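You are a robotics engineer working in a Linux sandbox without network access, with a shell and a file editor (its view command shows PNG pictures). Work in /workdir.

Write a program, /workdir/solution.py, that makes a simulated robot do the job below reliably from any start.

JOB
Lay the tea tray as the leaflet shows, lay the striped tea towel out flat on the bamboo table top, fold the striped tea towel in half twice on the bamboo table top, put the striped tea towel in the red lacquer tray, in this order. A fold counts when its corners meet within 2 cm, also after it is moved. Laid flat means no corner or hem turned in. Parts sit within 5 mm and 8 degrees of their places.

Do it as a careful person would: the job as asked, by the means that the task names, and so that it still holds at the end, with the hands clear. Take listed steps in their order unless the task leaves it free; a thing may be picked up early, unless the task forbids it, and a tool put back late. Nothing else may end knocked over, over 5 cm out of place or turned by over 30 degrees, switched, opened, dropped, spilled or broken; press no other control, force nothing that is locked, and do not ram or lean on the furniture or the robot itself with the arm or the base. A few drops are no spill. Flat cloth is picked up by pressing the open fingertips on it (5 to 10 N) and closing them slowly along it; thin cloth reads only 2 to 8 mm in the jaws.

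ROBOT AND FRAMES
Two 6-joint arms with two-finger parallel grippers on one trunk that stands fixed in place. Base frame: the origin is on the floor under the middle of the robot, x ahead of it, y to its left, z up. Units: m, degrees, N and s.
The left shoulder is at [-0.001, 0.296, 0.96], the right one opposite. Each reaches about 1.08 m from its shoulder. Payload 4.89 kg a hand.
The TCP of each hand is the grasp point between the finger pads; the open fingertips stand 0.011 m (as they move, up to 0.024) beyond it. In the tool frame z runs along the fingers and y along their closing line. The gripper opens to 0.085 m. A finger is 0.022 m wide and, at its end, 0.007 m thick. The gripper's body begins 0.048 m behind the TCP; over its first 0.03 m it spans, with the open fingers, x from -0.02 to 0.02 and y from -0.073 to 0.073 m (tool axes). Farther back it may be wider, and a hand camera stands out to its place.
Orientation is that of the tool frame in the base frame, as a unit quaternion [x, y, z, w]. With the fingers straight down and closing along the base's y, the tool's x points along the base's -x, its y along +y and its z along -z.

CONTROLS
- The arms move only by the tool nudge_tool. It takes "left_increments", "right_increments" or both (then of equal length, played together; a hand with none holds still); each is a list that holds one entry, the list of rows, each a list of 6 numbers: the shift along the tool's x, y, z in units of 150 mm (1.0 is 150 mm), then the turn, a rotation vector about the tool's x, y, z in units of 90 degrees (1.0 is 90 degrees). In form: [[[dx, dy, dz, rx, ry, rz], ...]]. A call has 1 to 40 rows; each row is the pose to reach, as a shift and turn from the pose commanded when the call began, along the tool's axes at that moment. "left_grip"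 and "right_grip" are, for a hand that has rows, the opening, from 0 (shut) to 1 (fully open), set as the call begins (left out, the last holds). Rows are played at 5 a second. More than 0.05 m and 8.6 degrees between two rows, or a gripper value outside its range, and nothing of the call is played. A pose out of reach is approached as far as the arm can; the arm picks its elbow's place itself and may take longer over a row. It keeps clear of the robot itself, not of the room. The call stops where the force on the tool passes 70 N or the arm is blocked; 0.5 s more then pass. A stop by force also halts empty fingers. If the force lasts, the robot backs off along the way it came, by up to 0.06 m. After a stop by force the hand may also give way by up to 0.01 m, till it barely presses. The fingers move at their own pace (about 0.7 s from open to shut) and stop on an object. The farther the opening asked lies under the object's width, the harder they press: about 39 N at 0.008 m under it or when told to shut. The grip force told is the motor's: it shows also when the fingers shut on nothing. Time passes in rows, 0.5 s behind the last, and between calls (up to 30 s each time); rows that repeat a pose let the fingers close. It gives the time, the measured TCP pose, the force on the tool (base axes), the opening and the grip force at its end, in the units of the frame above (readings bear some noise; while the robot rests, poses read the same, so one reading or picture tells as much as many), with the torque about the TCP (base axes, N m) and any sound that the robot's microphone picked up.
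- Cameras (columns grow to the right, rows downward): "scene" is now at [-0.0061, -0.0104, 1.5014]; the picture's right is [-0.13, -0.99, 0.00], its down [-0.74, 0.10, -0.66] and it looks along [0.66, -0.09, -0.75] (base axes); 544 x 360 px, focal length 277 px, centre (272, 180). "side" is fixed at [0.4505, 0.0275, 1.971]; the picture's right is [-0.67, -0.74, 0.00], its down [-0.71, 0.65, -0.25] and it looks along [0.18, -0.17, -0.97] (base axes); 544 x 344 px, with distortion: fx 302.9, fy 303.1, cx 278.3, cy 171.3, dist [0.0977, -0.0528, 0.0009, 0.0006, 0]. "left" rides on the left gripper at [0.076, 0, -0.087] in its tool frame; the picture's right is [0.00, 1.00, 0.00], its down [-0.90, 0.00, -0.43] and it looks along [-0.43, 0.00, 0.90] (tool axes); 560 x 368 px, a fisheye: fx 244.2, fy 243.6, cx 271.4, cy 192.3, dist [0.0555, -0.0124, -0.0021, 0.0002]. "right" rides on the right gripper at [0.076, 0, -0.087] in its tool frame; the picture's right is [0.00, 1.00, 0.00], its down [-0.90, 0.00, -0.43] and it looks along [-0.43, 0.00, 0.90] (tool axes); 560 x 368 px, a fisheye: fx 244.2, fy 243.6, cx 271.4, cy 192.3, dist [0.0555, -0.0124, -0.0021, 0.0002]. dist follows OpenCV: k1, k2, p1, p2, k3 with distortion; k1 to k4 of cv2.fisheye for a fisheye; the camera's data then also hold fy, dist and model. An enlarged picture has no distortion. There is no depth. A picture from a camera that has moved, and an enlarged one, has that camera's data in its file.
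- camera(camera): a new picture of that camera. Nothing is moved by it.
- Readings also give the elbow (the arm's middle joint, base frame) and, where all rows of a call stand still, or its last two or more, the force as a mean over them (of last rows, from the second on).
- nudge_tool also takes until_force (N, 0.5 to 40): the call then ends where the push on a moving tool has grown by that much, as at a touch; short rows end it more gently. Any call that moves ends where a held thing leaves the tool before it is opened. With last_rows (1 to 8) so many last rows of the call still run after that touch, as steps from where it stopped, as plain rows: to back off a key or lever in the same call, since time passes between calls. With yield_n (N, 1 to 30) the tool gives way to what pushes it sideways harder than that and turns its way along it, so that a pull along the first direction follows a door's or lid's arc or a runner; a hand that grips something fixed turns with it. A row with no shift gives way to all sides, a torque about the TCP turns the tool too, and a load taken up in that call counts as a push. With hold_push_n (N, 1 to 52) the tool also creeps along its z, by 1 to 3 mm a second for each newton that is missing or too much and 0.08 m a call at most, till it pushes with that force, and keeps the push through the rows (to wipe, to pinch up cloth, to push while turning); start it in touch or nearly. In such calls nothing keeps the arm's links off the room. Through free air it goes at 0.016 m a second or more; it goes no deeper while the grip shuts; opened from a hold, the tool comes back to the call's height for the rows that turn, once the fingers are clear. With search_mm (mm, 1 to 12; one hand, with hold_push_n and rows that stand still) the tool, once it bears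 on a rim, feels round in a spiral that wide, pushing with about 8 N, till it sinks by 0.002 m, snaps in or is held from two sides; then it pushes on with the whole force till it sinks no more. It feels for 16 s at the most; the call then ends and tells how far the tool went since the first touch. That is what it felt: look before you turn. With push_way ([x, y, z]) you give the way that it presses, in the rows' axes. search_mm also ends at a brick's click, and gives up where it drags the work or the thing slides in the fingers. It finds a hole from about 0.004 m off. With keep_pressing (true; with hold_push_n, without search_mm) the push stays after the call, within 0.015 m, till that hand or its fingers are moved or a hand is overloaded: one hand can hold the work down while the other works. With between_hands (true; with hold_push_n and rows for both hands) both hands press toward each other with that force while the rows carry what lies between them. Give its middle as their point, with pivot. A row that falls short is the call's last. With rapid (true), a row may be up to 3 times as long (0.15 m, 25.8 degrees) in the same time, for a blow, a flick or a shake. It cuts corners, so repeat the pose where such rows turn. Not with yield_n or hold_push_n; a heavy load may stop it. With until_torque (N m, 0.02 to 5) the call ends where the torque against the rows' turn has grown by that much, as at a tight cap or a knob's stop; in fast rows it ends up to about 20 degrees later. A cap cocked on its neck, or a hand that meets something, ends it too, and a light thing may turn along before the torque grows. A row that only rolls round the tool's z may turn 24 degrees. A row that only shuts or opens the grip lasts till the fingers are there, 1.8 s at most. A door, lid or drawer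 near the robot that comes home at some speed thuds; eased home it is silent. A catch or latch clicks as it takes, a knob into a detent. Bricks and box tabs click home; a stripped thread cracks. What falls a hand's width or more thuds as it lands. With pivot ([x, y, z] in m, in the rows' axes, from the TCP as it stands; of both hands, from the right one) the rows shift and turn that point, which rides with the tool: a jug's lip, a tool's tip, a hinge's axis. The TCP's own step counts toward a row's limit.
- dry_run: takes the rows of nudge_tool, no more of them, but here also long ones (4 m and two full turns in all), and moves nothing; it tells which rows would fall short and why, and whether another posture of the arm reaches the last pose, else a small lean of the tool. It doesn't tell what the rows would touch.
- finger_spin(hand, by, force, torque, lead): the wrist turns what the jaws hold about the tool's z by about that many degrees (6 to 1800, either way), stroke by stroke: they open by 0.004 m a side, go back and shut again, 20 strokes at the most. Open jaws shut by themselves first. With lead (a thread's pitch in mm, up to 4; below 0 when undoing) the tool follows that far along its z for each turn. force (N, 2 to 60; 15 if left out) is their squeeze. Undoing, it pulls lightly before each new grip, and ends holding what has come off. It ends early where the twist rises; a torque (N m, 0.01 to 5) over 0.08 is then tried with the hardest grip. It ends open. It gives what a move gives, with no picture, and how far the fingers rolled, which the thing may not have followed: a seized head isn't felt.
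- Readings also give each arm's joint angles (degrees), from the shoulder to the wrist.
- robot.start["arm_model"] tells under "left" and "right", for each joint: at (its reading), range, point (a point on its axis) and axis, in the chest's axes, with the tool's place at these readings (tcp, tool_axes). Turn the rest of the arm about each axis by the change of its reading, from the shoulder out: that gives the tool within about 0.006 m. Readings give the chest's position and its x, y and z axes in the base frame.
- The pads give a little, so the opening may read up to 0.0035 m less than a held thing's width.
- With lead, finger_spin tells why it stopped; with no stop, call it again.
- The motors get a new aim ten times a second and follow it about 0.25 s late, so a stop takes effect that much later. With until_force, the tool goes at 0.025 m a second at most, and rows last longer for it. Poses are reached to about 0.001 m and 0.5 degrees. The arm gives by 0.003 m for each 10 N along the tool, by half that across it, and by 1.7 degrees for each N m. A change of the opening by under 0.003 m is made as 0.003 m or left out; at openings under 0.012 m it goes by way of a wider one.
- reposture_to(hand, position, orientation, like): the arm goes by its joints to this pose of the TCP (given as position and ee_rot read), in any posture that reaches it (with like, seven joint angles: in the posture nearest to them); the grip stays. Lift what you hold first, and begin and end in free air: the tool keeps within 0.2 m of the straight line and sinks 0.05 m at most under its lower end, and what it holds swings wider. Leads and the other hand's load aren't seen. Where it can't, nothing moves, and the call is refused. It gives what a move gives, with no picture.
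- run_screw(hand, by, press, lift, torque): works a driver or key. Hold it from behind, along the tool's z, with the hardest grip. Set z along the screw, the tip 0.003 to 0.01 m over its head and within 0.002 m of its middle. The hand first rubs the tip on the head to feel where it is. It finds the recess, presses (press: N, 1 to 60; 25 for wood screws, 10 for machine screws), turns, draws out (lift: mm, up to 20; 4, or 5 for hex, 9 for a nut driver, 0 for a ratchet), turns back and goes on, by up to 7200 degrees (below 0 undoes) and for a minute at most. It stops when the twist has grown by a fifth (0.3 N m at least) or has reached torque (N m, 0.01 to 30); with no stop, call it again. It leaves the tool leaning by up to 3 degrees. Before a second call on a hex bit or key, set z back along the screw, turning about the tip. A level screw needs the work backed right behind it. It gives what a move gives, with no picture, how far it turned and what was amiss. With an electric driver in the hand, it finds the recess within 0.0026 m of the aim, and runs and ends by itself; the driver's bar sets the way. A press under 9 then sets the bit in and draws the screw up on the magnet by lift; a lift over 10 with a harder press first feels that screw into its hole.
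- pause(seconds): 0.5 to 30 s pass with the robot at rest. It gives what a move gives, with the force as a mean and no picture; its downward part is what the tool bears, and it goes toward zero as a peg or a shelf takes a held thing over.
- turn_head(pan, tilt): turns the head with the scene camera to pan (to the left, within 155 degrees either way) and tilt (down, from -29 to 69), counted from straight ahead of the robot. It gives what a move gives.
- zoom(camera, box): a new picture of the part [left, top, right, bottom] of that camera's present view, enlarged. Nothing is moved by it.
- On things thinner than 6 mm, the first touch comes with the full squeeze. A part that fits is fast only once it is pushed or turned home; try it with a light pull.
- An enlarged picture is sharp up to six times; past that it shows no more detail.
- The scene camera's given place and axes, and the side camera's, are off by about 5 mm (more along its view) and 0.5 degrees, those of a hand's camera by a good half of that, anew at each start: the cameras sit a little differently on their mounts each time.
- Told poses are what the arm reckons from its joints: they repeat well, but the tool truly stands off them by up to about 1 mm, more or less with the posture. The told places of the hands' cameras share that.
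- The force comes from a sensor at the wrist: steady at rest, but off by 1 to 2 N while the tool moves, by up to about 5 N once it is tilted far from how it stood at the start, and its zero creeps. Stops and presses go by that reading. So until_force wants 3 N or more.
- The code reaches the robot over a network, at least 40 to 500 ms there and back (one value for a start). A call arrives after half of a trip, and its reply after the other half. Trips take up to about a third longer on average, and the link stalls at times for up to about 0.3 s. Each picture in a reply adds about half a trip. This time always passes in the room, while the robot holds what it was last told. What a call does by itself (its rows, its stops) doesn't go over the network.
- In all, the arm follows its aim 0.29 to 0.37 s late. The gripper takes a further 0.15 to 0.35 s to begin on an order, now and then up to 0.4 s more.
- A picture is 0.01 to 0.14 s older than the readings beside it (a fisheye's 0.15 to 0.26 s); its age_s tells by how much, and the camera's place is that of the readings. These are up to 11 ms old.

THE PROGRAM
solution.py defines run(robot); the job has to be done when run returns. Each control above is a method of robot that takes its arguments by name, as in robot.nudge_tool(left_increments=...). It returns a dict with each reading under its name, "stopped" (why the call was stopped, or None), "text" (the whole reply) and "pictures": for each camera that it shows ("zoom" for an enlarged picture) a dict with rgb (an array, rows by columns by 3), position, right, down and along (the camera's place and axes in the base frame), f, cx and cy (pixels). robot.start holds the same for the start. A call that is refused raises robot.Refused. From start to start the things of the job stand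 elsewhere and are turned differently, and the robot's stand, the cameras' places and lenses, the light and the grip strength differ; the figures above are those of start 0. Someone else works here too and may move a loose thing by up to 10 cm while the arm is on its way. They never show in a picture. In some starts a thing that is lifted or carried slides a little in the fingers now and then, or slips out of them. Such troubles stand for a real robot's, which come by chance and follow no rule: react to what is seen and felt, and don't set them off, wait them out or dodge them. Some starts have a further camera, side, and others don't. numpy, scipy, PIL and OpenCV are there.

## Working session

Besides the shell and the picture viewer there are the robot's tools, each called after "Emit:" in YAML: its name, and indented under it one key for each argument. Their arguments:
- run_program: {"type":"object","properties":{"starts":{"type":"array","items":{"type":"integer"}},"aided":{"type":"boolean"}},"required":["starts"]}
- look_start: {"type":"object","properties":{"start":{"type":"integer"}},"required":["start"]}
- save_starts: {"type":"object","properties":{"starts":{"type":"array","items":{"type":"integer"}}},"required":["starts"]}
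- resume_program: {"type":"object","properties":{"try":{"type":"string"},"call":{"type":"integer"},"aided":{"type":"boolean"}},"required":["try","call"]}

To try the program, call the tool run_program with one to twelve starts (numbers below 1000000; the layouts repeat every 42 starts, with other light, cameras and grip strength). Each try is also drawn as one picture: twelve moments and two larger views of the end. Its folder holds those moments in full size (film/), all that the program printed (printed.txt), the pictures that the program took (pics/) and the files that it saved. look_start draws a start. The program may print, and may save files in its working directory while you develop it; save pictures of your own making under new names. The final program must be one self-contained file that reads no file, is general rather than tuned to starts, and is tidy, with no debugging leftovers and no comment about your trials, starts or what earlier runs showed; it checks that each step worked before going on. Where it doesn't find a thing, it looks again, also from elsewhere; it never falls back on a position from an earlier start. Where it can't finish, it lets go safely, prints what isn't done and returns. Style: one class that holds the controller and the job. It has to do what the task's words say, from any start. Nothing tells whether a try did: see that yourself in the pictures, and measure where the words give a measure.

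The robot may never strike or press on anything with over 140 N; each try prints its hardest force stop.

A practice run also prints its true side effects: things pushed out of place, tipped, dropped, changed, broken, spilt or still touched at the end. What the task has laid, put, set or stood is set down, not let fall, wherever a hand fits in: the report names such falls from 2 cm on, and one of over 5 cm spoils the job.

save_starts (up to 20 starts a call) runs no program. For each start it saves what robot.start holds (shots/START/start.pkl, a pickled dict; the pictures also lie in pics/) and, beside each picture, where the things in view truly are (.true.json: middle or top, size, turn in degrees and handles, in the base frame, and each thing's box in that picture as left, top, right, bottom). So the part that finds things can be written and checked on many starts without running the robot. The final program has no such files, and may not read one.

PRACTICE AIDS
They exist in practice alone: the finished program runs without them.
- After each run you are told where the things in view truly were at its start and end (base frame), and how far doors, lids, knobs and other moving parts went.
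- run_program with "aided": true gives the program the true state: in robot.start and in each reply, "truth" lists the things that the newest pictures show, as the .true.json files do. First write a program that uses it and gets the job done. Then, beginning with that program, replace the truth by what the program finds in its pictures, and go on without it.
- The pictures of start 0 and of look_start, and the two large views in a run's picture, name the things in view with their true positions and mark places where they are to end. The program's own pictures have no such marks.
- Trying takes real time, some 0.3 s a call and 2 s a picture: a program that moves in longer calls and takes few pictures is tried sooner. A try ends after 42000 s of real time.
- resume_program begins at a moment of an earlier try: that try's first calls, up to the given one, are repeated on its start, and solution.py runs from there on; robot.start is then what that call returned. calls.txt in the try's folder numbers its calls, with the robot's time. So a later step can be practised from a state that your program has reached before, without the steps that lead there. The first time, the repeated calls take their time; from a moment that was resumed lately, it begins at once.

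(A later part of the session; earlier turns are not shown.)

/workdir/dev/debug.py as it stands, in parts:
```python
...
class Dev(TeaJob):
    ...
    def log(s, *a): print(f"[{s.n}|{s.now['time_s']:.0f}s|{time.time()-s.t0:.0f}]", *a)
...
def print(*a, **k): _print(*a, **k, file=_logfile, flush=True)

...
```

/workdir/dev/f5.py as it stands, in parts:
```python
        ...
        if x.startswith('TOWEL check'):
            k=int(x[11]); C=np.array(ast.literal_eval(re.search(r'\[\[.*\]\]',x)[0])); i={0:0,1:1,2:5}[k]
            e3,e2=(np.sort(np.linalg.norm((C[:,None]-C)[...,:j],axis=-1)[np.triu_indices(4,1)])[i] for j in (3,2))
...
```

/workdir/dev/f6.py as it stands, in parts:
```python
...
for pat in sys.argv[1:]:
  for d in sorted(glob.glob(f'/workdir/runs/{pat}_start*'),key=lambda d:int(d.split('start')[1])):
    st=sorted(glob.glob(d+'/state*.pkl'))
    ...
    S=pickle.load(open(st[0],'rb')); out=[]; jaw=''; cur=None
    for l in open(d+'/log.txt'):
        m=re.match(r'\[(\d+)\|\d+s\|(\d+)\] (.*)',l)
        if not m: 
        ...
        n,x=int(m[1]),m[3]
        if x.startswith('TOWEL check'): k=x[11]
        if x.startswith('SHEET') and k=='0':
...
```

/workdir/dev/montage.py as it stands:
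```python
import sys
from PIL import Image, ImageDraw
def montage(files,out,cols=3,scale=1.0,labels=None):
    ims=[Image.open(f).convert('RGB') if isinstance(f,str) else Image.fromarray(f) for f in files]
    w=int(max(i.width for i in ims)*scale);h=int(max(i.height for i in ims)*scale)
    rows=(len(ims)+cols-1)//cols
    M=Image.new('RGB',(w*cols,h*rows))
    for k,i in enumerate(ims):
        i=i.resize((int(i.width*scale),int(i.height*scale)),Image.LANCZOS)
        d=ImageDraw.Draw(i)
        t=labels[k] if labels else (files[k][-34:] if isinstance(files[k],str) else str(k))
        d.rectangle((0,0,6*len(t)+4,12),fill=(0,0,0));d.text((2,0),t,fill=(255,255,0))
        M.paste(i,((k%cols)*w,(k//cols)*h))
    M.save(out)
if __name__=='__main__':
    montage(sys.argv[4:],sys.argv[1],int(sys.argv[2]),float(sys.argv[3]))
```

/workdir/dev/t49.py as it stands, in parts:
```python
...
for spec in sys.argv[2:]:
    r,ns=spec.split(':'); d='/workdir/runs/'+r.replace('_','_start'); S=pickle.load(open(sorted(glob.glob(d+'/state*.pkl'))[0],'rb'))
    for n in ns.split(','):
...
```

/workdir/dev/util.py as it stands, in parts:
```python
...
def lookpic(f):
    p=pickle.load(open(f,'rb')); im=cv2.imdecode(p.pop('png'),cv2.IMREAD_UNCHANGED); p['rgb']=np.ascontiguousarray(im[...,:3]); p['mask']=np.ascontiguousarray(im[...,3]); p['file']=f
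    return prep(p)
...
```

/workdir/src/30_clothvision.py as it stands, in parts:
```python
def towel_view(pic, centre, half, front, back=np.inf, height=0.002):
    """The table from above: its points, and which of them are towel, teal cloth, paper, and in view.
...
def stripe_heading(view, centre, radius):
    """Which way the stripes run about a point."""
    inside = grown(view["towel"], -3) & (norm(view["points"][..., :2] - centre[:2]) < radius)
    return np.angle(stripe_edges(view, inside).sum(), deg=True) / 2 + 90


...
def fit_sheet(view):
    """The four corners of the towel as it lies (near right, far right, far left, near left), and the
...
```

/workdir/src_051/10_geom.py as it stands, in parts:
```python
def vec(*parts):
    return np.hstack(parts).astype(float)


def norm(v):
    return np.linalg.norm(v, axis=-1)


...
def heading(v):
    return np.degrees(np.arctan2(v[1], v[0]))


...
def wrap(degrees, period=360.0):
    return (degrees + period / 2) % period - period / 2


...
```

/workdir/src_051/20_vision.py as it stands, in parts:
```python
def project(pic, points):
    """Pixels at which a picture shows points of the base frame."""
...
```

```bash
cd /workdir && cat > dev/t50.py <<'E'
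# close-ups of the corner stack with true corners
exec(open('/workdir/dev/util.py').read())
ims=[];names=[]
for d in sorted(sum((glob.glob('/workdir/runs/'+a+'_start*') for a in sys.argv[2:]),[])):
    for f in sorted(glob.glob(d+'/look*.pkl')):
        p=pickle.load(open(f,'rb'))
        if p['tag']!='close': continue
        p=lookpic(f)
        if 'striped tea towel' not in p['truth']: continue
        C=np.array(p['truth']['striped tea towel'][0]['own_corners'])
        if C[:,2].min()<.7: continue
        im=p['rgb'].copy()
        for c in C: cv2.circle(im,tuple(project(p,c).round().astype(int).tolist()),4,(255,0,255),-1)
        ims.append(cv2.resize(im,(420,420),interpolation=cv2.INTER_AREA)); names.append(d.split('/')[-1]+f[-8:-4]+' %.0f'%(1000*norm(C[:,None]-C).max()))
montage(ims,'/workdir/view/m.jpg',int(sys.argv[1]),1,names)
E
python3 dev/t50.py 4 052
```

```text
(no output)
```

View /workdir/view/m.jpg

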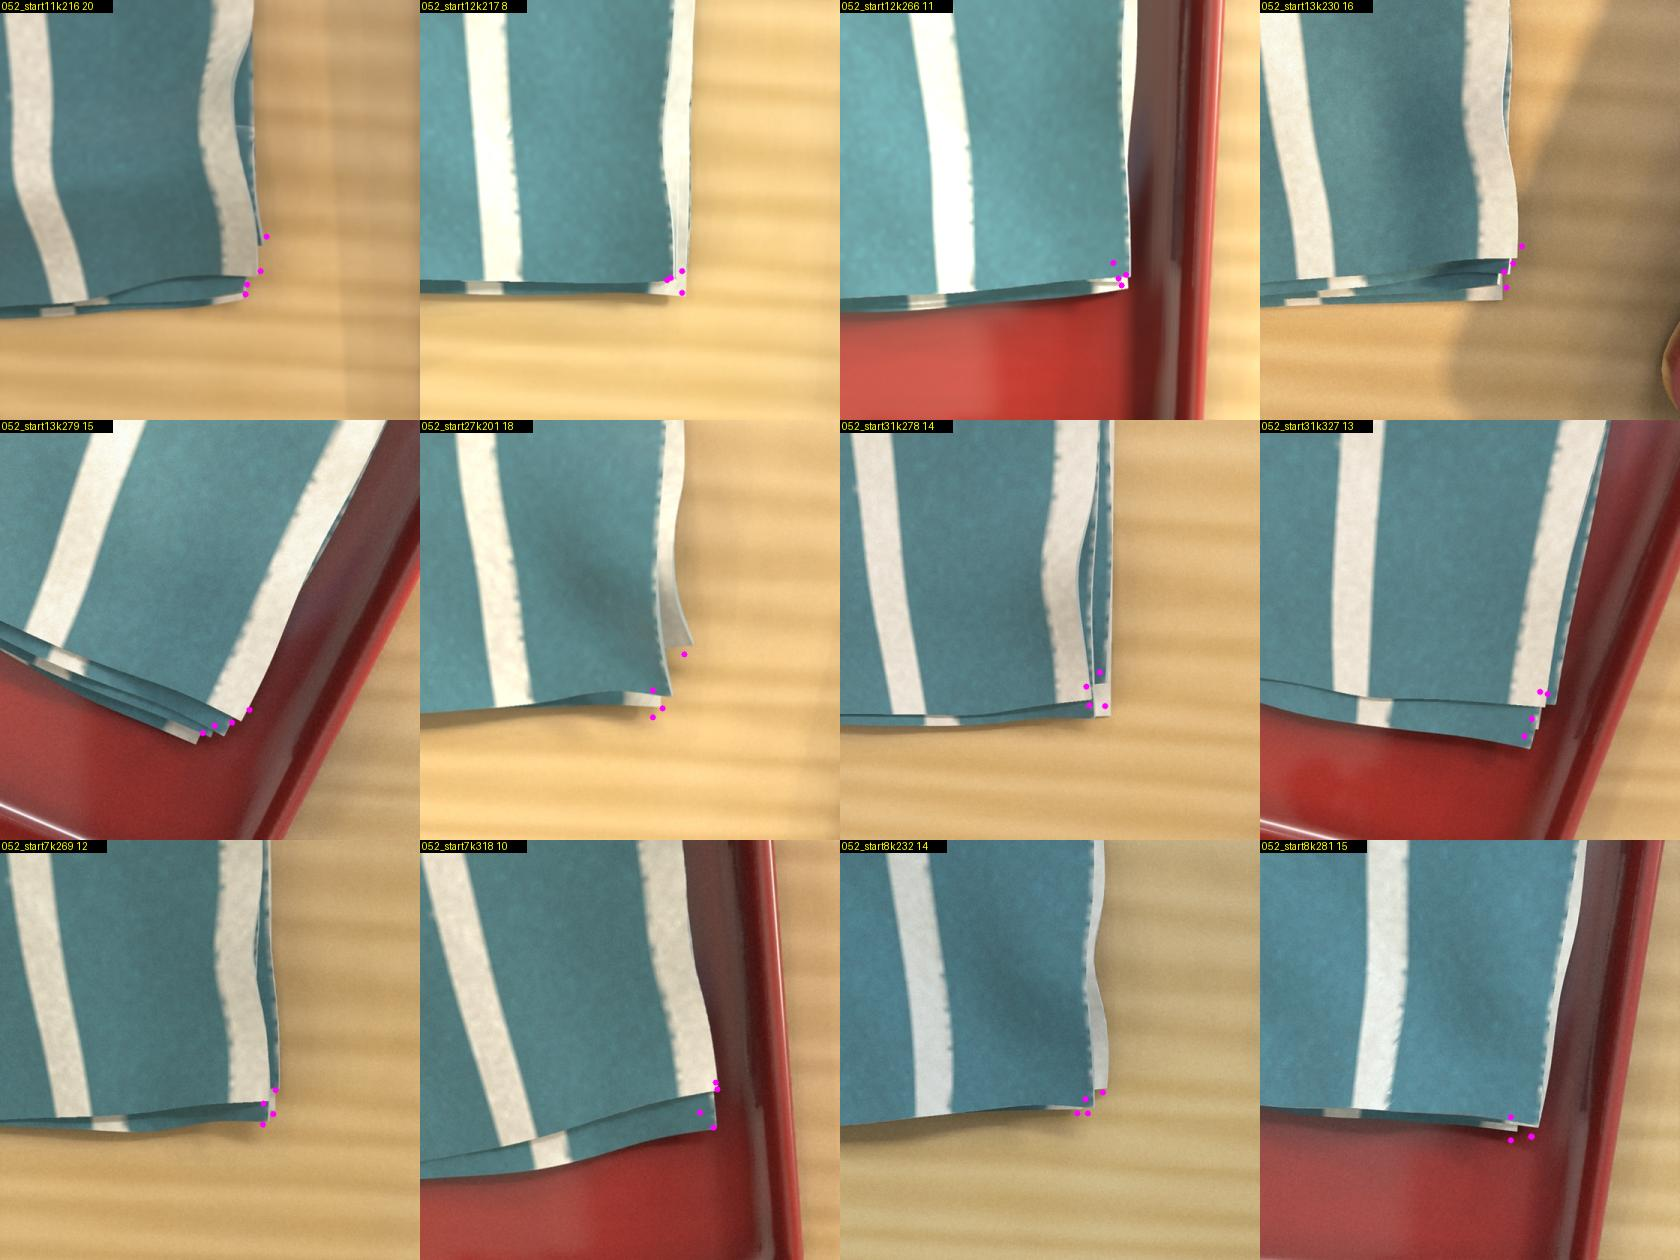

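```bash
cd /workdir && cat > dev/f7.py <<'E'
# fold 1 offset vs shear of the flat sheet
exec(open('/workdir/dev/util.py').read())
import re,ast
R=[]
for pat in sys.argv[1:]:
  for d in sorted(glob.glob(f'/workdir/runs/{pat}_start*')):
    st=sorted(glob.glob(d+'/state*.pkl'))
    if not st: continue
    S=pickle.load(open(st[0],'rb')); flat=None
    for l in open(d+'/log.txt'):
        m=re.match(r'\[(\d+)\|\d+s\|(\d+)\] (.*)',l)
        if not m: continue
        n,x=int(m[1]),m[3]
        if x.startswith('TOWEL check'): k=x[11]; C=np.array(ast.literal_eval(re.search(r'\[\[.*\]\]',x)[0]))
        if x.startswith('pinch'): pin=ast.literal_eval(re.search(r'\{.*\}',x)[0])
        if x.startswith('SHEET') and k=='0': flat=(n,C) if 'True' in x[:12] else None
        if x.startswith('SHEET') and k=='1' and flat:
            p=lookpic(d+f'/look{flat[0]:03d}.pkl'); v=towel_view(p,vec(S['front']+.2,S['lane']+.03),.31,S['front'],S['back']); sh=fit_sheet(v)[0]
            axis=heading(sh[1]+sh[2]-sh[0]-sh[3]); mid=heading(sh[2]+sh[3]-sh[0]-sh[1])-90
            yaw=np.mean([pin['left'][3]+90,pin['right'][3]-90])
            stripe=wrap(stripe_heading(v,sh.mean(0),.14)-90,180)
            C0=flat[1]; o=np.argsort(heading((C0-C0.mean(0))[:,:2].T)); Q=C[o]
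            dl,dr=(Q[3]-Q[2])[:2],(Q[0]-Q[1])[:2]; hand=(o[1]-o[0])%4
            print(d.split('/')[-1].replace('start',''),n,'axis %.1f mid %.1f stripe %.1f yaw %.1f'%(axis,mid,stripe,yaw),'face',hand,'near-far L',dl,'R',dr)
            R.append((axis,mid,yaw,hand==1,(dl[1]+dr[1])/2,dl[0],dr[0])); flat=None
R=np.array(R); k=np.abs(R[:,4]+6)<16
for name,A in (('shear',np.c_[R[:,0]-R[:,2],np.ones(len(R))]),('axis,yaw,face',np.c_[R[:,0],R[:,2],R[:,3],np.ones(len(R))])):
    c=np.linalg.lstsq(A[k],R[k,4],rcond=None)[0]; print(name,c,'sd',R[k,4].std(),(R[k,4]-A[k]@c).std())
print(np.median(R[:,5:],0))
E
python3 dev/f7.py 044 049 052 | cut -c1-150
```

```text
044_1 221 axis 0.8 mid 0.5 stripe 0.5 yaw 0.4 face 1 near-far L [ 2 -7] R [ 1 -4]
044_1 414 axis 0.9 mid -0.1 stripe -0.1 yaw -0.2 face 3 near-far L [1 9] R [-13  10]
044_14 259 axis 1.1 mid 0.5 stripe 0.7 yaw 0.4 face 1 near-far L [ 0 -4] R [ 3 -3]
044_17 176 axis 3.8 mid 3.6 stripe 3.9 yaw 3.5 face 3 near-far L [ 5 -1] R [ 1 -1]
044_17 413 axis 4.7 mid 3.9 stripe 3.8 yaw 3.8 face 1 near-far L [-1 -6] R [ 2 -5]
044_20 160 axis 1.1 mid 0.3 stripe 0.2 yaw 0.2 face 1 near-far L [ 1 -6] R [ 4 -6]
044_21 244 axis -4.4 mid -3.0 stripe -4.0 yaw -3.1 face 3 near-far L [2 0] R [2 6]
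044_22 166 axis 1.6 mid 0.7 stripe 0.4 yaw 0.6 face 1 near-far L [ 2 -7] R [ 2 -7]
044_22 382 axis 1.1 mid -0.1 stripe -0.2 yaw -0.2 face 1 near-far L [ 1 -5] R [ 1 -9]
044_24 164 axis 1.6 mid 0.9 stripe 0.7 yaw 0.8 face 1 near-far L [0 0] R [ 2 -2]
044_24 370 axis -0.6 mid 0.1 stripe 0.0 yaw -0.0 face 1 near-far L [1 1] R [2 1]
044_25 194 axis -2.2 mid -0.7 stripe -0.2 yaw -0.8 face 3 near-far L [1 8] R [0 6]
044_29 167 axis 2.7 mid 1.8 stripe 1.2 yaw 1.7 face 1 near-far L [ 11 -17] R [ 3 -3]
044_29 384 axis -4.3 mid -3.1 stripe -3.0 yaw -3.2 face 3 near-far L [5 6] R [ 0 11]
044_30 176 axis -1.6 mid -0.3 stripe 0.2 yaw -0.4 face 3 near-far L [2 6] R [0 7]
044_5 192 axis 7.3 mid 6.9 stripe 7.0 yaw 6.8 face 1 near-far L [ 4 -8] R [ 4 -6]
044_5 494 axis 7.3 mid 7.4 stripe 8.1 yaw 7.3 face 1 near-far L [0 0] R [ 1 -2]
049_0 221 axis -1.6 mid -0.7 stripe -0.5 yaw -0.8 face 3 near-far L [-3 13] R [1 7]
049_0 470 axis -4.1 mid -3.0 stripe -4.0 yaw -3.1 face 3 near-far L [2 8] R [ 2 11]
049_10 312 axis -2.2 mid -1.9 stripe -1.7 yaw -2.0 face 3 near-far L [0 6] R [2 4]
049_10 594 axis 2.1 mid 1.5 stripe 0.8 yaw 1.4 face 1 near-far L [ 7 -9] R [ 2 -3]
049_13 165 axis 0.2 mid -0.8 stripe -1.3 yaw -0.9 face 1 near-far L [ 3 -3] R [-4 -2]
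049_13 462 axis 1.1 mid 0.9 stripe 0.7 yaw 0.8 face 1 near-far L [ 0 -2] R [ 3 -2]
049_13 799 axis -3.2 mid -1.5 stripe -1.6 yaw -1.6 face 3 near-far L [ 2 10] R [1 6]
049_15 166 axis -1.5 mid -0.1 stripe -0.0 yaw -0.2 face 3 near-far L [1 5] R [-1  5]
049_15 401 axis 2.4 mid 1.2 stripe 0.6 yaw 1.1 face 1 near-far L [ -9 -14] R [  5 -12]
049_19 401 axis 2.4 mid 1.9 stripe 2.0 yaw 1.8 face 1 near-far L [ 8 -5] R [2 1]
049_19 634 axis 2.3 mid 0.9 stripe 0.5 yaw 0.8 face 1 near-far L [-1 -5] R [ 0 -9]
049_19 780 axis -0.0 mid 0.9 stripe 0.4 yaw 0.7 face 3 near-far L [3 9] R [-12  11]
049_2 181 axis 0.7 mid 0.3 stripe 0.0 yaw 0.2 face 1 near-far L [  4 -14] R [ 3 -7]
049_2 498 axis -1.7 mid -0.1 stripe -0.4 yaw -0.2 face 3 near-far L [3 8] R [ 4 10]
049_23 165 axis 7.0 mid 6.0 stripe 6.3 yaw 5.9 face 1 near-far L [ 2 -9] R [ 2 -8]
049_23 302 axis 7.2 mid 6.6 stripe 6.6 yaw 6.5 face 1 near-far L [ 1 -3] R [ 1 -3]
049_23 439 axis 5.6 mid 4.8 stripe 4.8 yaw 4.7 face 1 near-far L [ 2 -9] R [ 0 -6]
049_23 584 axis 4.4 mid 3.9 stripe 3.6 yaw 3.8 face 1 near-far L [ 3 -9] R [-1 -5]
049_23 729 axis 9.7 mid 9.2 stripe 9.2 yaw 9.1 face 1 near-far L [ 4 -8] R [ 1 -4]
049_23 883 axis 3.7 mid 3.8 stripe 4.2 yaw 3.7 face 3 near-far L [-1  4] R [3 0]
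049_28 176 axis 1.8 mid 1.0 stripe 1.2 yaw 0.9 face 1 near-far L [ 3 -5] R [ 2 -3]
049_28 401 axis -0.3 mid 0.4 stripe 0.2 yaw 0.3 face 1 near-far L [-2 -1] R [ 2 -6]
049_3 176 axis 0.8 mid -0.5 stripe -0.6 yaw -0.6 face 1 near-far L [  5 -11] R [ 0 -9]
049_3 395 axis -0.6 mid -0.0 stripe -0.3 yaw -0.1 face 3 near-far L [1 4] R [-1  3]
049_4 230 axis 0.9 mid -0.1 stripe -0.6 yaw -0.2 face 1 near-far L [-1 -7] R [ 4 -9]
049_4 389 axis -4.8 mid -5.5 stripe -5.5 yaw -5.6 face 3 near-far L [0 0] R [0 2]
049_6 184 axis 4.6 mid 3.7 stripe 3.6 yaw 3.7 face 1 near-far L [ 1 -6] R [ 2 -3]
049_6 329 axis 6.2 mid 6.0 stripe 5.9 yaw 5.9 face 1 near-far L [ 4 -5] R [ 1 -6]
049_8 165 axis 0.1 mid 1.4 stripe 1.3 yaw 1.3 face 3 near-far L [0 7] R [0 7]
049_8 369 axis 4.4 mid 3.9 stripe 3.6 yaw 3.9 face 1 near-far L [ 0 -8] R [ 1 -7]
052_11 176 axis 1.6 mid 0.9 stripe 0.7 yaw 0.8 face 1 near-far L [ 3 -5] R [ 3 -5]
052_12 177 axis -2.0 mid -1.2 stripe -0.9 yaw -1.3 face 3 near-far L [1 5] R [-1  3]
052_13 190 axis 1.5 mid 0.7 stripe 0.3 yaw 0.6 face 1 near-far L [ 3 -9] R [ 5 -4]
052_23 176 axis 1.6 mid 0.5 stripe 0.7 yaw 0.4 face 1 near-far L [-17 -19] R [  1 -16]
052_27 161 axis -1.6 mid -1.3 stripe -0.9 yaw -1.3 face 3 near-far L [1 5] R [0 6]
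052_31 238 axis -1.5 mid -2.6 stripe -3.2 yaw -2.7 face 1 near-far L [  5 -15] R [ 2 -7]
052_6 194 axis 3.4 mid 2.8 stripe 2.7 yaw 2.7 face 1 near-far L [ 6 -9] R [ 0 -4]
052_6 320 axis 1.5 mid 0.7 stripe 0.2 yaw 0.6 face 1 near-far L [  4 -10] R [ 3 -6]
052_7 229 axis 1.0 mid 0.6 stripe -0.2 yaw 0.5 face 1 near-far L [ 1 -5] R [ 1 -7]
052_8 192 axis -1.9 mid -1.2 stripe -0.9 yaw -1.3 face 3 near-far L [2 3] R [0 3]
shear [-5.9111 -0.736 ] sd 6.374147163826365 3.7723137278790198
axis,yaw,face [-2.8037  2.8161 -7.7296  3.5474] sd 6.374147163826365 2.914144166992636
[2. 1.]
```

```bash
cd /workdir; wc -l src/*.py; cat src/00_head.py; cat src/90_run.py
```

```text
   70 src/00_head.py
  144 src/10_geom.py
  143 src/20_vision.py
  197 src/25_teavision.py
  190 src/30_clothvision.py
  158 src/40_ctrl.py
  321 src/50_tea.py
  502 src/60_cloth.py
    4 src/90_run.py
 1729 total
"""Lay the tea tray, then spread the tea towel, fold it twice and put it in the red tray."""
import contextlib

import cv2
import numpy as np
from scipy import ndimage, optimize
from scipy.spatial.transform import Rotation

X, Y, Z = np.eye(3)
HANDS = ("left", "right")
OTHER = {"left": "right", "right": "left"}
SIDE = {"left": 1, "right": -1}
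OPEN = 0.085
JOINT_MARGINS = np.array([(3, -3), (3, -3), (18, -5.5), (3, -3), (3, -3), (3, -3)])
TABLE = 0.74
LINK_RADII = np.array([0.07, 0.063, 0.055, 0.05])
WALL_MARGIN = 0.012
# The wrist has to stay ahead of this x or above this z, or it meets the trunk.
TRUNK = (0.25, 0.865)
SHOULDER_ROOM = 0.35

# The tea set. The tray's axes: x along its length toward the cups, y to the left of that.
TRAY_HALF, TRAY_TOP, RECESS_FLOOR = np.array([0.1125, 0.07]), 0.023, 0.018
RECESSES = np.array([(-0.0565, 0.0), (0.0495, -0.026), (0.018, 0.0335), (0.0805, 0.0335)])
RECESS_RADII = (0.0268, 0.0165, 0.0165, 0.0165)
# ring: radius and height of the edge that a part is measured by; grip: width and height of the place
# where it is held; low: how far down on it the fingers come; play: the room it has in its seat.
PARTS = {
    "teapot": {"radius": 0.033, "height": 0.055, "ring": (0.0204, 0.055), "grip": (0.066, 0.030),
               "low": 0.013, "play": 0.004},
    "lid": {"radius": 0.0245, "height": 0.028, "ring": (0.0248, 0.007), "grip": (0.0146, 0.025),
            "low": 0.015, "play": 0.002},
    "cup": {"radius": 0.025, "height": 0.033, "ring": (0.0252, 0.033), "grip": (0.049, 0.032),
            "low": 0.013, "play": 0.003},
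}
# Spout and handle as chains of balls: distance from the pot's axis, height, radius.
SPOUT = np.array([(32, 24, 6.5), (47, 30, 5.2), (56, 50, 3.5)]) / 1000
HANDLE = np.array([(-30, 41, 3.7), (-46, 44, 3.7), (-54, 39, 3.7), (-55, 28, 3.7),
                   (-50, 21, 3.7), (-33, 18, 3.7)]) / 1000
LID_SEAT = 0.048
# The leaflet's order: each part with its recess and its height over the table.
PLACES = (("teapot", 0, RECESS_FLOOR), ("lid", 0, RECESS_FLOOR + LID_SEAT),
          ("cup", 1, RECESS_FLOOR), ("cup", 2, RECESS_FLOOR), ("cup", 3, RECESS_FLOOR))
MAP_STEP = 0.0025
TRAVEL = TABLE + 0.15
GRIP_PLAY = 0.015
HOVER = 0.016
LEFT_REST = np.array([0.5, 0.25, 1.05, 0, 0, 0])

# The towel: length and width, and the openings that pinch it up and that start a fold.
TOWEL = np.array([0.355, 0.298])
HALVED, QUARTERED = TOWEL / (2, 1), TOWEL / 2
PINCH, CREASE = 0.042, 0.035
# How far an end juts over the table's edge; heading and lean of the fingers that take it; their yaw once it is turned.
JUT, SCOOP, TURNED = 0.025, {"left": (-86, 40), "right": (87, 45)}, {"left": -5, "right": -163}
# The way of a finger under that end: how far inside the corner, how high over the table, and the opening.
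SCOOPING = np.array([(-5, 0, 66), (-5, -33, 66), (23, -33, 66), (23, -6, 66),
                     (21, -4, 46), (20, -2, 28), (19, 1, 13), (19, 5, 0)]) / 1000
# The way of an end that is turned over: its share of the towel's length, its height, and its share of the roll.
PAGE = ((0.06, 0.045, 0.2), (0.3, 0.1, 0.5), (0.5, 0.115, 0.6), (0.7, 0.09, 0.7), (0.95, 0.025, 0.95), (1, 0, 1))
# Fingertips that turn the towel on the table have to turn this much farther than it.
SLIP = 1.1
# The folded towel, drawn by a corner, swings about a point this far behind the fingers.
TRAILING = 0.125
# How far to the right each hand goes while it lays the towel down alone.
STREAK = {"left": 0.15, "right": 0.29}
VIEW_STEP = 0.0015
RED_TRAY, RED_FLOOR, RED_RIM = np.array([0.245, 0.215]), 0.004, 0.018
# The stages of the way along which cloth is laid out, and the fingers' lean at its end.
LAYING, BRUSH = np.array([0, 0.1, 0.25, 0.45, 0.65, 0.85, 1]), 35


def run(robot):
    TeaJob(robot).work()
```

```bash
cd /workdir; sed -n 1,420p src/60_cloth.py
```

```text
    # ---------------------------------------------------------------- handling cloth

    def rest(self, hand):
        spot = vec(self.front + 0.05, self.wall + 0.54 + 0.35 * SIDE[hand], 1.0)
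        if norm(self.tip(hand) - spot) > 0.03:
            self.travel({hand: self.leaned(hand, spot)})

    def look_down(self, centre, height, radius):
        """An enlarged picture of a spot on the table, from the right camera that high over it."""
        self.rest("left")
        spot = vec(centre[0] + 0.076 - 0.1 * height, centre[1], TABLE + height - 0.1)
        self.travel({"right": self.leaned("right", spot)}, TABLE + 0.11, grip=OPEN)
        return self.look("right", vec(centre, TABLE), radius)

    def survey(self):
        """The towel as it lies; if it isn't on the free strip, it is sought round about."""
        for x, y in ((0.2, 0.03), (0.25, 0.22), (0.3, -0.15), (0.1, 0.1)):
            centre = vec(self.front + x, self.lane + y)
            view = towel_view(self.look_down(centre, 0.47, 0.31), centre, 0.31, self.front, self.back)
            if covered(view) > 0.08:
                return view
        raise RuntimeError("the towel was not found")

    def find_red_tray(self):
        """Finds the red tray, and the middle of the free strip between it and the tea tray."""
        for x, y in ((0.22, 0.68), (0.15, 0.66), (0.3, 0.68), (0.22, 0.6)):
            centre = vec(self.front + x, self.wall + y)
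            found = find_red_tray(self.look_down(centre, 0.45, 0.31), centre)
            if found:
                middle, turn = self.red_tray = found
                self.lane = (self.tray[1] + TRAY_HALF[0] + middle[1] - np.abs(towards(90 - turn)) @ RED_TRAY / 2) / 2
                return found
        raise RuntimeError("the red tray was not found")

    def obstacles(self):
        """How high things stand that the fingers must keep off; beyond the table's edge they can't press."""
        points = map_points()
        rim = np.abs(depth_in(self.red_tray, points) - 0.003) < 0.003
        low = np.maximum(RED_RIM * rim, 0.004 * (points[..., 0] < self.front - 0.012))
        return widened(np.maximum(self.fixtures(), TABLE + low), 0.007)

    def pinch_pose(self, hand, spot, ridge, yaw=0.0, tilt=0.0, opening=PINCH, askew=0):
        """The pose that pinches up a ridge with that heading, as near to a yaw and a tilt as can be, or None."""
        ground, yaw = self.obstacles(), yaw + wrap(ridge - yaw, 180)
        swept = np.vstack([hand_hull(width) for width in np.linspace(0, opening, 3)])
        changes = [(turn, more) for turn in range(-askew, askew + 1, 15) for more in range(-40, 41, 10)
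                   if abs(tilt + more) < 46 and abs(yaw + turn) < 170]
        for turn, more in sorted(changes, key=lambda change: np.hypot(1.5 * change[0], change[1])):
            lean = towards(yaw + turn) * (tilt + more)
            place = spot + towards(ridge) * 0.012 * abs(turn) / 45 + 0.008 * unit(lean)
            p = tip_pose(vec(place, TABLE + 0.002), yaw + turn, lean, opening)
            hull = p[:3] + swept @ axes(p).T
            if (hull[:, 2] > map_height(ground, hull)).all() and self.possible(hand, above(p, 0.03), opening):
                return p
        return None

    def corner_pose(self, hand, tip, along, inward, yaw):
        """The pose that pinches a ridge along one hem of a corner, or else in some other way."""
        for ridge, across in ((along, inward), (inward, along)):
            p = self.pinch_pose(hand, tip + 0.018 * ridge + 0.03 * across, heading(ridge), yaw)
            if p is not None:
                return p
        return self.end_pose(hand, tip, unit(along + inward), yaw)

    def end_pose(self, hand, tip, inward, yaw):
        """The pose that gathers up an end of the towel, whatever its shape."""
        return self.pinch_pose(hand, tip + 0.028 * inward, heading(inward), yaw, 10, askew=45)

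    def can_take(self, poses):
        return all(p is not None for p in poses.values()) and self.gap_between(poses) > 0.015

    def hover(self, poses, opening):
        if any(p is None for p in poses.values()):
            raise RuntimeError("the towel lies where the fingers can't get at it")
        self.travel({h: above(p, 0.03) for h, p in poses.items()}, TABLE + 0.1, grip=opening)

    def press(self, poses, force, **how):
        self.move({h: [above(p, 0.002)] for h, p in poses.items()}, speed=0.05)
        self.set_grip(poses, None, hold=6, hold_push_n=force, **how)

    def lift_off(self, hands, by=0.05 * Z, speed=0.1):
        self.move({h: [self.in_reach(h, self.shifted(h, by))] for h in hands}, speed)

    def ease_off(self, hands):
        """Lifts fingertips that have pressed on cloth, slowly, so that it doesn't cling to them."""
        self.lift_off(hands, 0.014 * Z, speed=0.007)
        self.lift_off(hands, 0.03 * Z)

    def let_go(self, hands):
        self.set_grip(hands, 0.05, hold=4)
        self.lift_off(hands)

    def pinch(self, poses, opening=PINCH):
        """Presses the open fingertips on the cloth and shuts them along it; a hand that gets none tries again."""
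        self.hover(poses, opening)
        empty = poses
        for _ in range(2):
            self.press(empty, 8)
            self.set_grip(empty, 0, hold=5, hold_push_n=8)
            empty = {h: p for h, p in empty.items() if h not in self.holding()}
            if not empty:
                return
            self.move({h: [above(p, 0.012)] for h, p in empty.items()}, speed=0.05, hold=1)
            self.set_grip(empty, opening, hold=3)
        self.let_go(poses)
        raise RuntimeError("the fingers got no hold of the towel")

    def holding(self):
        return [h for h in HANDS if 0.0008 < self.opening(h) < 0.018]

    def carry(self, paths, speed=0.2, **how):
        stopped = self.move(paths, speed, **how)
        if set(paths) - set(self.holding()):
            raise RuntimeError("the towel has left the fingers")
        if stopped and "until_force" not in how:
            raise RuntimeError(f"the towel was held up ({stopped})")

    def side_by_side(self, track, span, yaws):
        return {h: [self.leaned(h, spot + SIDE[h] * span / 2 * Y, yaws[h], opening=0) for spot in track] for h in HANDS}

    def hang_taut(self, spot, longest, yaws):
        """Lifts the towel between both hands and draws it taut; tells how far apart they then are."""
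        apart = self.tip("left") - self.tip("right")
        span = np.clip(norm(apart), 0.14, longest) - 0.015
        halfway = (apart + span * Y) / 2
        bulge = pose((span * unit(halfway) - halfway) / 2)
        self.carry({h: [lifted, (lifted + end) / 2 + SIDE[h] * bulge, end]
                    for h, (end,) in self.side_by_side([spot], span, yaws).items()
                    for lifted in [self.shifted(h, 0.05 * Z)]}, hold=2)
        self.carry(self.side_by_side([spot], longest, yaws), speed=0.008 + (longest - span) / 25, until_force=3.5)
        return self.tip("left")[1] - self.tip("right")[1] - 0.005

    def put_towel_down(self):
        """Lays whatever hangs in the fingers in a streak on the free strip, and lets go."""
        hands = self.holding()
        if not hands:
            return
        for hand in set(HANDS) - set(hands):
            self.let_go([hand])
            self.rest(hand)
        middle = np.mean([self.tip(h) for h in hands], axis=0)
        streak = vec(-0.26, -STREAK[hands[0]] if len(hands) == 1 else 0, 0)
        end = vec(self.front + 0.11, self.lane + 0.56 * streak[1], TABLE + 0.015)
        track = laying_track(end, unit(streak), norm(streak), 0)
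        lifted = [vec(spot[:2], TABLE + (0.48 if len(hands) == 1 else 0.35)) for spot in (middle, track[0])]
        self.move({h: [self.leaned(h, spot + (self.tip(h) - middle) * (1, 1, 0), self.at(h)[3], opening=0)
                       for spot in (*lifted, *track)] for h in hands}, speed=0.15)
        self.let_go(hands)

    def recover(self, trouble):
        """Frees the hands after a step has failed, and looks for the red tray unless the towel hides it."""
        print(f"Taking the towel anew: {trouble}.")
        self.put_towel_down()
        with contextlib.suppress(RuntimeError):
            self.find_red_tray()

    # ---------------------------------------------------------------- spreading the towel

    def spread_towel(self, lying):
        """Looks at the towel and works on it, again and again till it lies flat; gives its corners."""
        done = [lying]
        for _ in range(30):
            view = self.survey()
            sheet = lies_as(view, TOWEL, 0.012, 0.035)
            gaps = np.zeros(4) if sheet is None else corner_gaps(view, sheet)
            curled = np.flatnonzero(gaps > (max(0.0088, 0.0005 * len(done)) if done[-1] == "stroked" else 0.0052))
            if sheet is not None and len(curled) == 0:
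                return sheet
            try:
                if done[-1] == "doubled":
                    self.put_leaflet_back(view)
                if len(curled) and done[-1] != "stroked":
                    done.append("stroked")
                    for k in curled:
                        self.stroke_out(sheet, k, gaps[k])
                else:
                    done.append(self.open_further(view, done, turn_over=len(curled) > 0))
            except RuntimeError as trouble:
                done.append("shaken")
                self.recover(trouble)
        raise RuntimeError("the towel would not lie flat")

    def put_leaflet_back(self, view):
        """If the towel has dragged the leaflet into the free strip, pushes its foot back to where it stood."""
        paper = view["points"][view["paper"] & (view["points"][..., 1] > self.lane - 0.13)]
        if paper[:, 0].min(initial=np.inf) > self.back - 0.025:
            return
        foot = paper[paper[:, 0].argmin()]
        start, end = (self.leaned("right", vec(x, foot[1] - 0.025, TABLE + 0.006), opening=0)
                      for x in (foot[0] - 0.03, self.back - 0.008))
        self.hover({"right": start}, 0)
        self.go("right", start, end, until_force=8)
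        self.lift_off(["right"], 0.04 * (Z - X))

    def open_further(self, view, done, turn_over):
        """Takes the towel by the best hold that it offers and lays it anew; tells how it was laid.
        The edge that trailed last is the cleanest; taken by its near edge, the towel is drawn in face down."""
        drawn = done[-1] == "drawn"
        ends = edge_ends(view, -X if drawn or turn_over else X) if lies_open(view) else None
        whole = ends and norm(ends["left"][0] - ends["right"][0]) > TOWEL[1] - (0.05 if drawn else 0.025)
        if whole and drawn:
            self.lay_flat(self.take_edge(ends))
            return "flat"
        if whole and done[-5:].count("flat") < 2:
            yaws = self.take_edge(ends)
        else:
            yaws = done[-1] == "doubled" and self.take_short_edge(view)
        if yaws:
            self.draw_over_edge(yaws)
            return "drawn"
        if done[-1] == "doubled":
            ends_free = covered(view) > 0.56 and done[-2] != "doubled"
        else:
            ends_free = (done[-1] in ("heaped", "drawn") or done[-4:] == 2 * ["shaken", "trailed"]
                         or extent(view) > (0.38 if done[-1] == "folded" else 0.34))
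        if ends_free and self.take_ends(view, slant=(0, 0.15, -0.15)[done.count("doubled") % 3]):
            self.lay_doubled()
            return "doubled"
        trailed = done[-1] in ("doubled", "shaken")
        if trailed:
            self.take_outermost(view, 45 if done[-1] == "shaken" else 90 * (-1) ** len(done), 0.01)
        else:
            self.take_top_layer(view)
        self.put_towel_down()
        return "trailed" if trailed else "shaken"

    def take_outermost(self, view, way, inset):
        """Pinches the towel with one hand, as far out toward a heading as can be, that far inside its outline."""
        depth = VIEW_STEP * ndimage.distance_transform_edt(view["towel"])
        cloth = view["points"][depth > min(inset, 0.8 * depth.max())][:, :2]
        for spot in cloth[np.argsort(-cloth @ towards(way))][::150]:
            hand = "left" if spot[1] > self.lane + (0.23 if spot[0] < self.front + 0.15 else 0.15) else "right"
            p = self.pinch_pose(hand, spot, way, askew=90)
            if p is not None:
                self.rest(OTHER[hand])
                self.pinch({hand: p})
                return hand
        raise RuntimeError("the towel lies where it can't be pinched")

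    def take_top_layer(self, view):
        """Pinches one layer alone if it can, so that the folds fall open when it is lifted."""
        for way in (135, 45, -45) if covered(view) > 0.4 else (45, 135, -45):
            if self.holding():
                self.let_go(self.holding())
            hand = self.take_outermost(view, way, 0.035)
            self.lift_off([hand], 0.03 * Z)
            if hand in self.holding() and self.opening(hand) < 0.0028:
                return

    def take_ends(self, view, slant):
        """Pinches two ends of the towel that lie far apart, whatever its shape; tells whether it could.
        The slant favours one diagonal, so that a hem that was caught doubled hangs free the next time."""
        line, own = outline(view)
        line = line[own & (line[:, 0] > self.front + 0.015)]
        if len(line) == 0:
            return False
        pairs = [{h: end_of(view, line, SIDE[h] * towards(way)) for h in HANDS} for way in range(30, 166, 15)]
        spans = np.array([ends["left"][0] - ends["right"][0] for ends in pairs])
        for k in np.argsort(slant * spans[:, 0] - norm(spans), kind="stable"):
            turn = wrap(heading(spans[k]) - 90)
            poses = {h: self.end_pose(h, *pairs[k][h], np.clip(turn - 75 * SIDE[h], -100, 100)) for h in HANDS}
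            if abs(turn) < 95 and self.can_take(poses):
                self.pinch(poses)
                return True
        return False

    def lay_doubled(self):
        """Lays the towel down doubled along the line between the hands, so that a corner trails."""
        yaws, depth = {h: -90 * SIDE[h] for h in HANDS}, TOWEL.prod() / norm(TOWEL)
        track = laying_track(vec(self.front + 0.07, self.lane, TABLE + 0.015), -X, depth, 0.05)
        span = self.hang_taut(track[0] + (-0.08, 0.06, 0.07), norm(TOWEL) - 0.03, yaws)
        # A wide span passes left of the tea tray, and ends right of a red tray that stands near the edge.
        back = np.interp(self.red_tray[0][0] - self.front, (0.22, 0.26), (2, 1))
        aside = max(span / 2 - 0.16, 0) * (1 - back * LAYING ** 2)
        self.carry(self.side_by_side(track + np.outer(aside, Y), span, yaws), speed=0.15)
        self.let_go(HANDS)

    def take_short_edge(self, view):
        """Pinches a corner and the far end of its short edge; gives the yaws that square it up, or None."""
        for hand, tip, along, inward, end in short_edges(view):
            turn = wrap(-90 * SIDE[hand] - heading(along))
            yaws = {h: np.clip(-45 * SIDE[h] - turn, -70, 70) for h in HANDS}
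            poses = {hand: self.corner_pose(hand, tip, inward, along, yaws[hand]),
                     OTHER[hand]: self.end_pose(OTHER[hand], *end, yaws[OTHER[hand]])}
            if abs(turn) < 110 and self.can_take(poses):
                self.pinch(poses)
                return {h: np.clip(p[3] + turn, -140, 140) for h, p in poses.items()}
        return None

    def take_edge(self, ends):
        """Pinches both corners of an edge; gives the hands' yaws that square it up."""
        poses = {h: self.corner_pose(h, *end, -89 * SIDE[h]) for h, end in ends.items()}
        self.pinch(poses)
        return {h: poses[h][3] + wrap(-90 * SIDE[h] - heading(end[1])) for h, end in ends.items()}

    def draw_over_edge(self, yaws):
        """Lets the towel hang in front of the table and draws it in over the edge, which smooths it."""
        edge = vec(self.front, self.lane, TABLE)
        span = self.hang_taut(edge + (0.1, 0, 0.37), TOWEL[1] - 0.03, yaws)
        track = edge + [(-0.05, 0, 0.36), (-0.05, 0, 0.15), (0.06, 0, 0.04), (0.2, 0, 0.025), (0.345, 0, 0.015)]
        self.carry(self.side_by_side(track, span, yaws), speed=0.15)
        self.let_go(HANDS)

    def lay_flat(self, yaws):
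        """Lays the towel out toward the robot, lets the held hem unroll over the table's edge and slides it in."""
        edge = vec(self.front, self.lane, TABLE)
        track = [*laying_track(edge + (0.04, 0, 0.02), -X, 0.3, 0.04), edge + (-0.008, 0, 0.018)]
        span = self.hang_taut(edge + (0.25, 0, 0.36), TOWEL[1] - 0.03, yaws)
        self.carry(self.side_by_side([track[0] + 0.03 * Z], span, yaws), speed=0.12, hold=3)
        self.carry(self.side_by_side(track, span, yaws), speed=0.15, hold=1)
        self.let_go(HANDS)
        poses = {h: self.leaned(h, edge + (0.34, 0.11 * SIDE[h], 0.001), -60 * SIDE[h], opening=0) - pose(0.09 * X)
                 for h in HANDS}
        self.hover(poses, 0)
        self.press(poses, 5)
        room = min(0.08, self.back - self.front - 0.318)
        self.move({h: [self.shifted(h, room * X)] for h in HANDS}, speed=0.05, hold=2, hold_push_n=5)
        self.ease_off(HANDS)

    def stroke_out(self, sheet, k, gap):
        """Strokes a curled corner outward with the shut fingertips, while the other hand holds the towel down."""
        hand, other = HANDS if k > 1 else HANDS[::-1]
        outward = unit(unit(sheet[k] - sheet[k - 1]) + unit(sheet[k] - sheet[k - 3]))
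        corner = self.leaned(hand, vec(sheet[k], TABLE + 0.0045), wrap(heading(outward) + 90, 180), opening=0)
        start, end = (corner - pose(vec(inside * outward, 0)) for inside in (0.022 + 2 * gap, 0.006))
        pin = self.leaned(other, vec(sheet[k - 2] + 0.06 * outward, TABLE + 0.001), -60 * SIDE[other], opening=0)
        self.hover({hand: start, other: pin}, 0)
        self.press({other: pin}, 7, keep_pressing=True)
        self.go(hand, start, speed=0.04, hold=2)
        self.go(hand, end, speed=0.02, hold=1)
        self.set_grip([hand], None, hold=6, hold_push_n=6)
        self.ease_off(HANDS)

    # ---------------------------------------------------------------- folding the towel

    def first_fold(self, sheet):
        """Pinches the towel at both ends of its middle line and lifts it till the halves hang together.
        They are drawn in over the table's edge, behind fingertips that lean like a brush."""
        ends = {"left": sheet[2:].mean(0) + (0.003, 0), "right": sheet[:2].mean(0) + (0.0025, 0)}
        ridge = unit(ends["left"] - ends["right"])
        self.pinch({h: self.pinch_pose(h, ends[h] - 0.02 * SIDE[h] * ridge, heading(ridge), -90 * SIDE[h], 0, CREASE)
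                    for h in HANDS}, CREASE)
        span, edge = norm(self.tip("left") - self.tip("right")) - 0.001, vec(self.front, self.lane, TABLE)
        track = ((0.18, 0.19, 0), (-0.06, 0.2, 0), (-0.06, 0.08, 0), (0.04, 0.035, 10), (0.12, 0.02, 25), (0.2, 0.006, BRUSH))
        paths = {h: [self.leaned(h, edge + (x, SIDE[h] * span / 2, z), -90 * SIDE[h], -lean * X[:2], 0)
                     for x, z, lean in track] for h in HANDS}
        self.carry({h: path[:2] for h, path in paths.items()}, speed=0.12, hold=3)
        self.carry({h: path[2:] for h, path in paths.items()}, speed=0.1)
        self.slip_off(HANDS, 0.03 * (Z + X))
        return self.folded(HALVED)

    def slide(self, spot, yaw, track):
        """Presses the open left fingertips on the towel at a spot, and leads them through places and turns."""
        track = np.vstack([vec(spot, 0), track])
        for tilt in (0, 10, 20):
            path = [tip_pose(vec(x, y, TABLE + 0.005), yaw + turn, tilt * towards(yaw + turn), OPEN)
                    for x, y, turn in track]
            if all(self.possible("left", above(p, 0.03)) for p in path):
                break
        self.rest("right")
        self.hover({"left": path[0]}, OPEN)
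        self.press({"left": path[0]}, 9)
        sunk = self.at("left")[2] - path[0][2]
        self.go("left", *(above(p, sunk) for p in path[1:]), speed=0.05, turn=25, hold=1, hold_push_n=9)
        self.ease_off(["left"])

    def turn_to_edge(self, sheet, size, sense, side):
        """Gives the folded towel a quarter turn, and slides it till its near end juts over the table's edge."""
        turn = SLIP * (90 + 90 * sense - heading(sheet[2:].sum(0) - sheet[:2].sum(0)))
        lengths = norm(sheet[[2, 3]] - sheet[[1, 0]])[::-sense, None]
        track = ((0.16, self.lane, 0.33), (0.18, self.lane, 0.67), (0.17, side, 1))
        self.slide(sheet.mean(0), -25 - 45 * sense, [(self.front + x, y, share * turn) for x, y, share in track])
        sheet = self.folded(size, slack=0.03)
        for tolerance in (0.005, 0.007, 0.009):
            end, turn = sheet[[0, 3]].mean(0), 90 - heading(sheet[3] - sheet[0])
            self.slide(end + 0.07 * towards(-turn), -turn, [(self.front + 0.069 - JUT, side, turn)])
            sheet = self.folded(size, slack=0.04, blunt=0.04)
            # The jutting end droops, so its corners are reckoned from the far ones.
            sheet[[0, 3]] = sheet[[1, 2]] + lengths * unit(sheet[0] + sheet[3] - sheet[1] - sheet[2])
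            if np.abs(sheet[[0, 3], 0] + JUT - self.front).max() < tolerance:
                return sheet
        raise RuntimeError("the towel would not come to lie at the table's edge")

    def scoop_poses(self, hand, side, best, leaning, lower=-1):
        """The poses that lead the lower finger down beside a jutting corner, under it, and up with it."""
        for lean, way in [(leaning - less, best - SIDE[hand] * off) for less in (0, 5) for off in range(0, 19, 2)]:
            # A hand that has to lean over the table keeps its knuckle above it.
            poses, deepest = [], -0.01 if abs(way) > 92 else -np.inf
            for inside, height, opening in SCOOPING:
                spot = vec(self.front, side - inside * SIDE[hand], TABLE + max(height, deepest))
                p = pose(spot, way + 90 * lower, lean * towards(way))
                p = p - pose(axes(p) @ (0, lower * opening / 2, fingertip(opening)))
                hull = p[:3] + hand_hull(opening) @ axes(p).T
                lowest = hull[hull[:, 2] < TABLE + 0.003]
                poses.append(p + pose((self.front - 0.002 - lowest[:, 0].max()) * X))
            if all(self.possible(hand, p, PINCH) for p in [above(poses[0], 0.06), *poses]):
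                return poses
        raise RuntimeError(f"the {hand} hand can't reach under the towel's end")

    def scoop(self, poses):
        """Takes jutting corners by their faces."""
        self.travel({h: way[0] for h, way in poses.items()}, TABLE + 0.1, grip=SCOOPING[0][2])
        for stage, (_, _, opening) in enumerate(SCOOPING[1:], 1):
            # Cloth that settles between the closing fingers may stop a move once.
            if all(self.move({h: [way[stage]] for h, way in poses.items()}, 0.05, grip=opening, hold=1 if opening else 3)
                   for _ in range(2)):
                raise RuntimeError("a hand was stopped at the table's edge")
        if set(poses) - set(self.holding()):
            raise RuntimeError("the fingers missed the towel's end")

    def second_fold(self, sheet):
        """Takes one end of the towel by its corners and turns it over like a page."""
        sheet = self.turn_to_edge(sheet, HALVED[::-1], -1, self.lane + 0.04)
        corners = {"left": sheet[3], "right": sheet[0]}
        self.scoop({h: self.scoop_poses(h, corner[1], *SCOOP[h]) for h, corner in corners.items()})
        half, paths = (self.tip("left")[1] - self.tip("right")[1]) / 2 - 0.001, {}
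        for hand, (way, lean) in SCOOP.items():
            start = self.tip(hand) - 0.003 * SIDE[hand] * Y
            end = vec(sheet[1:3].mean(0) + SIDE[hand] * half * unit(sheet[2] - sheet[1]), TABLE + 0.006)
```

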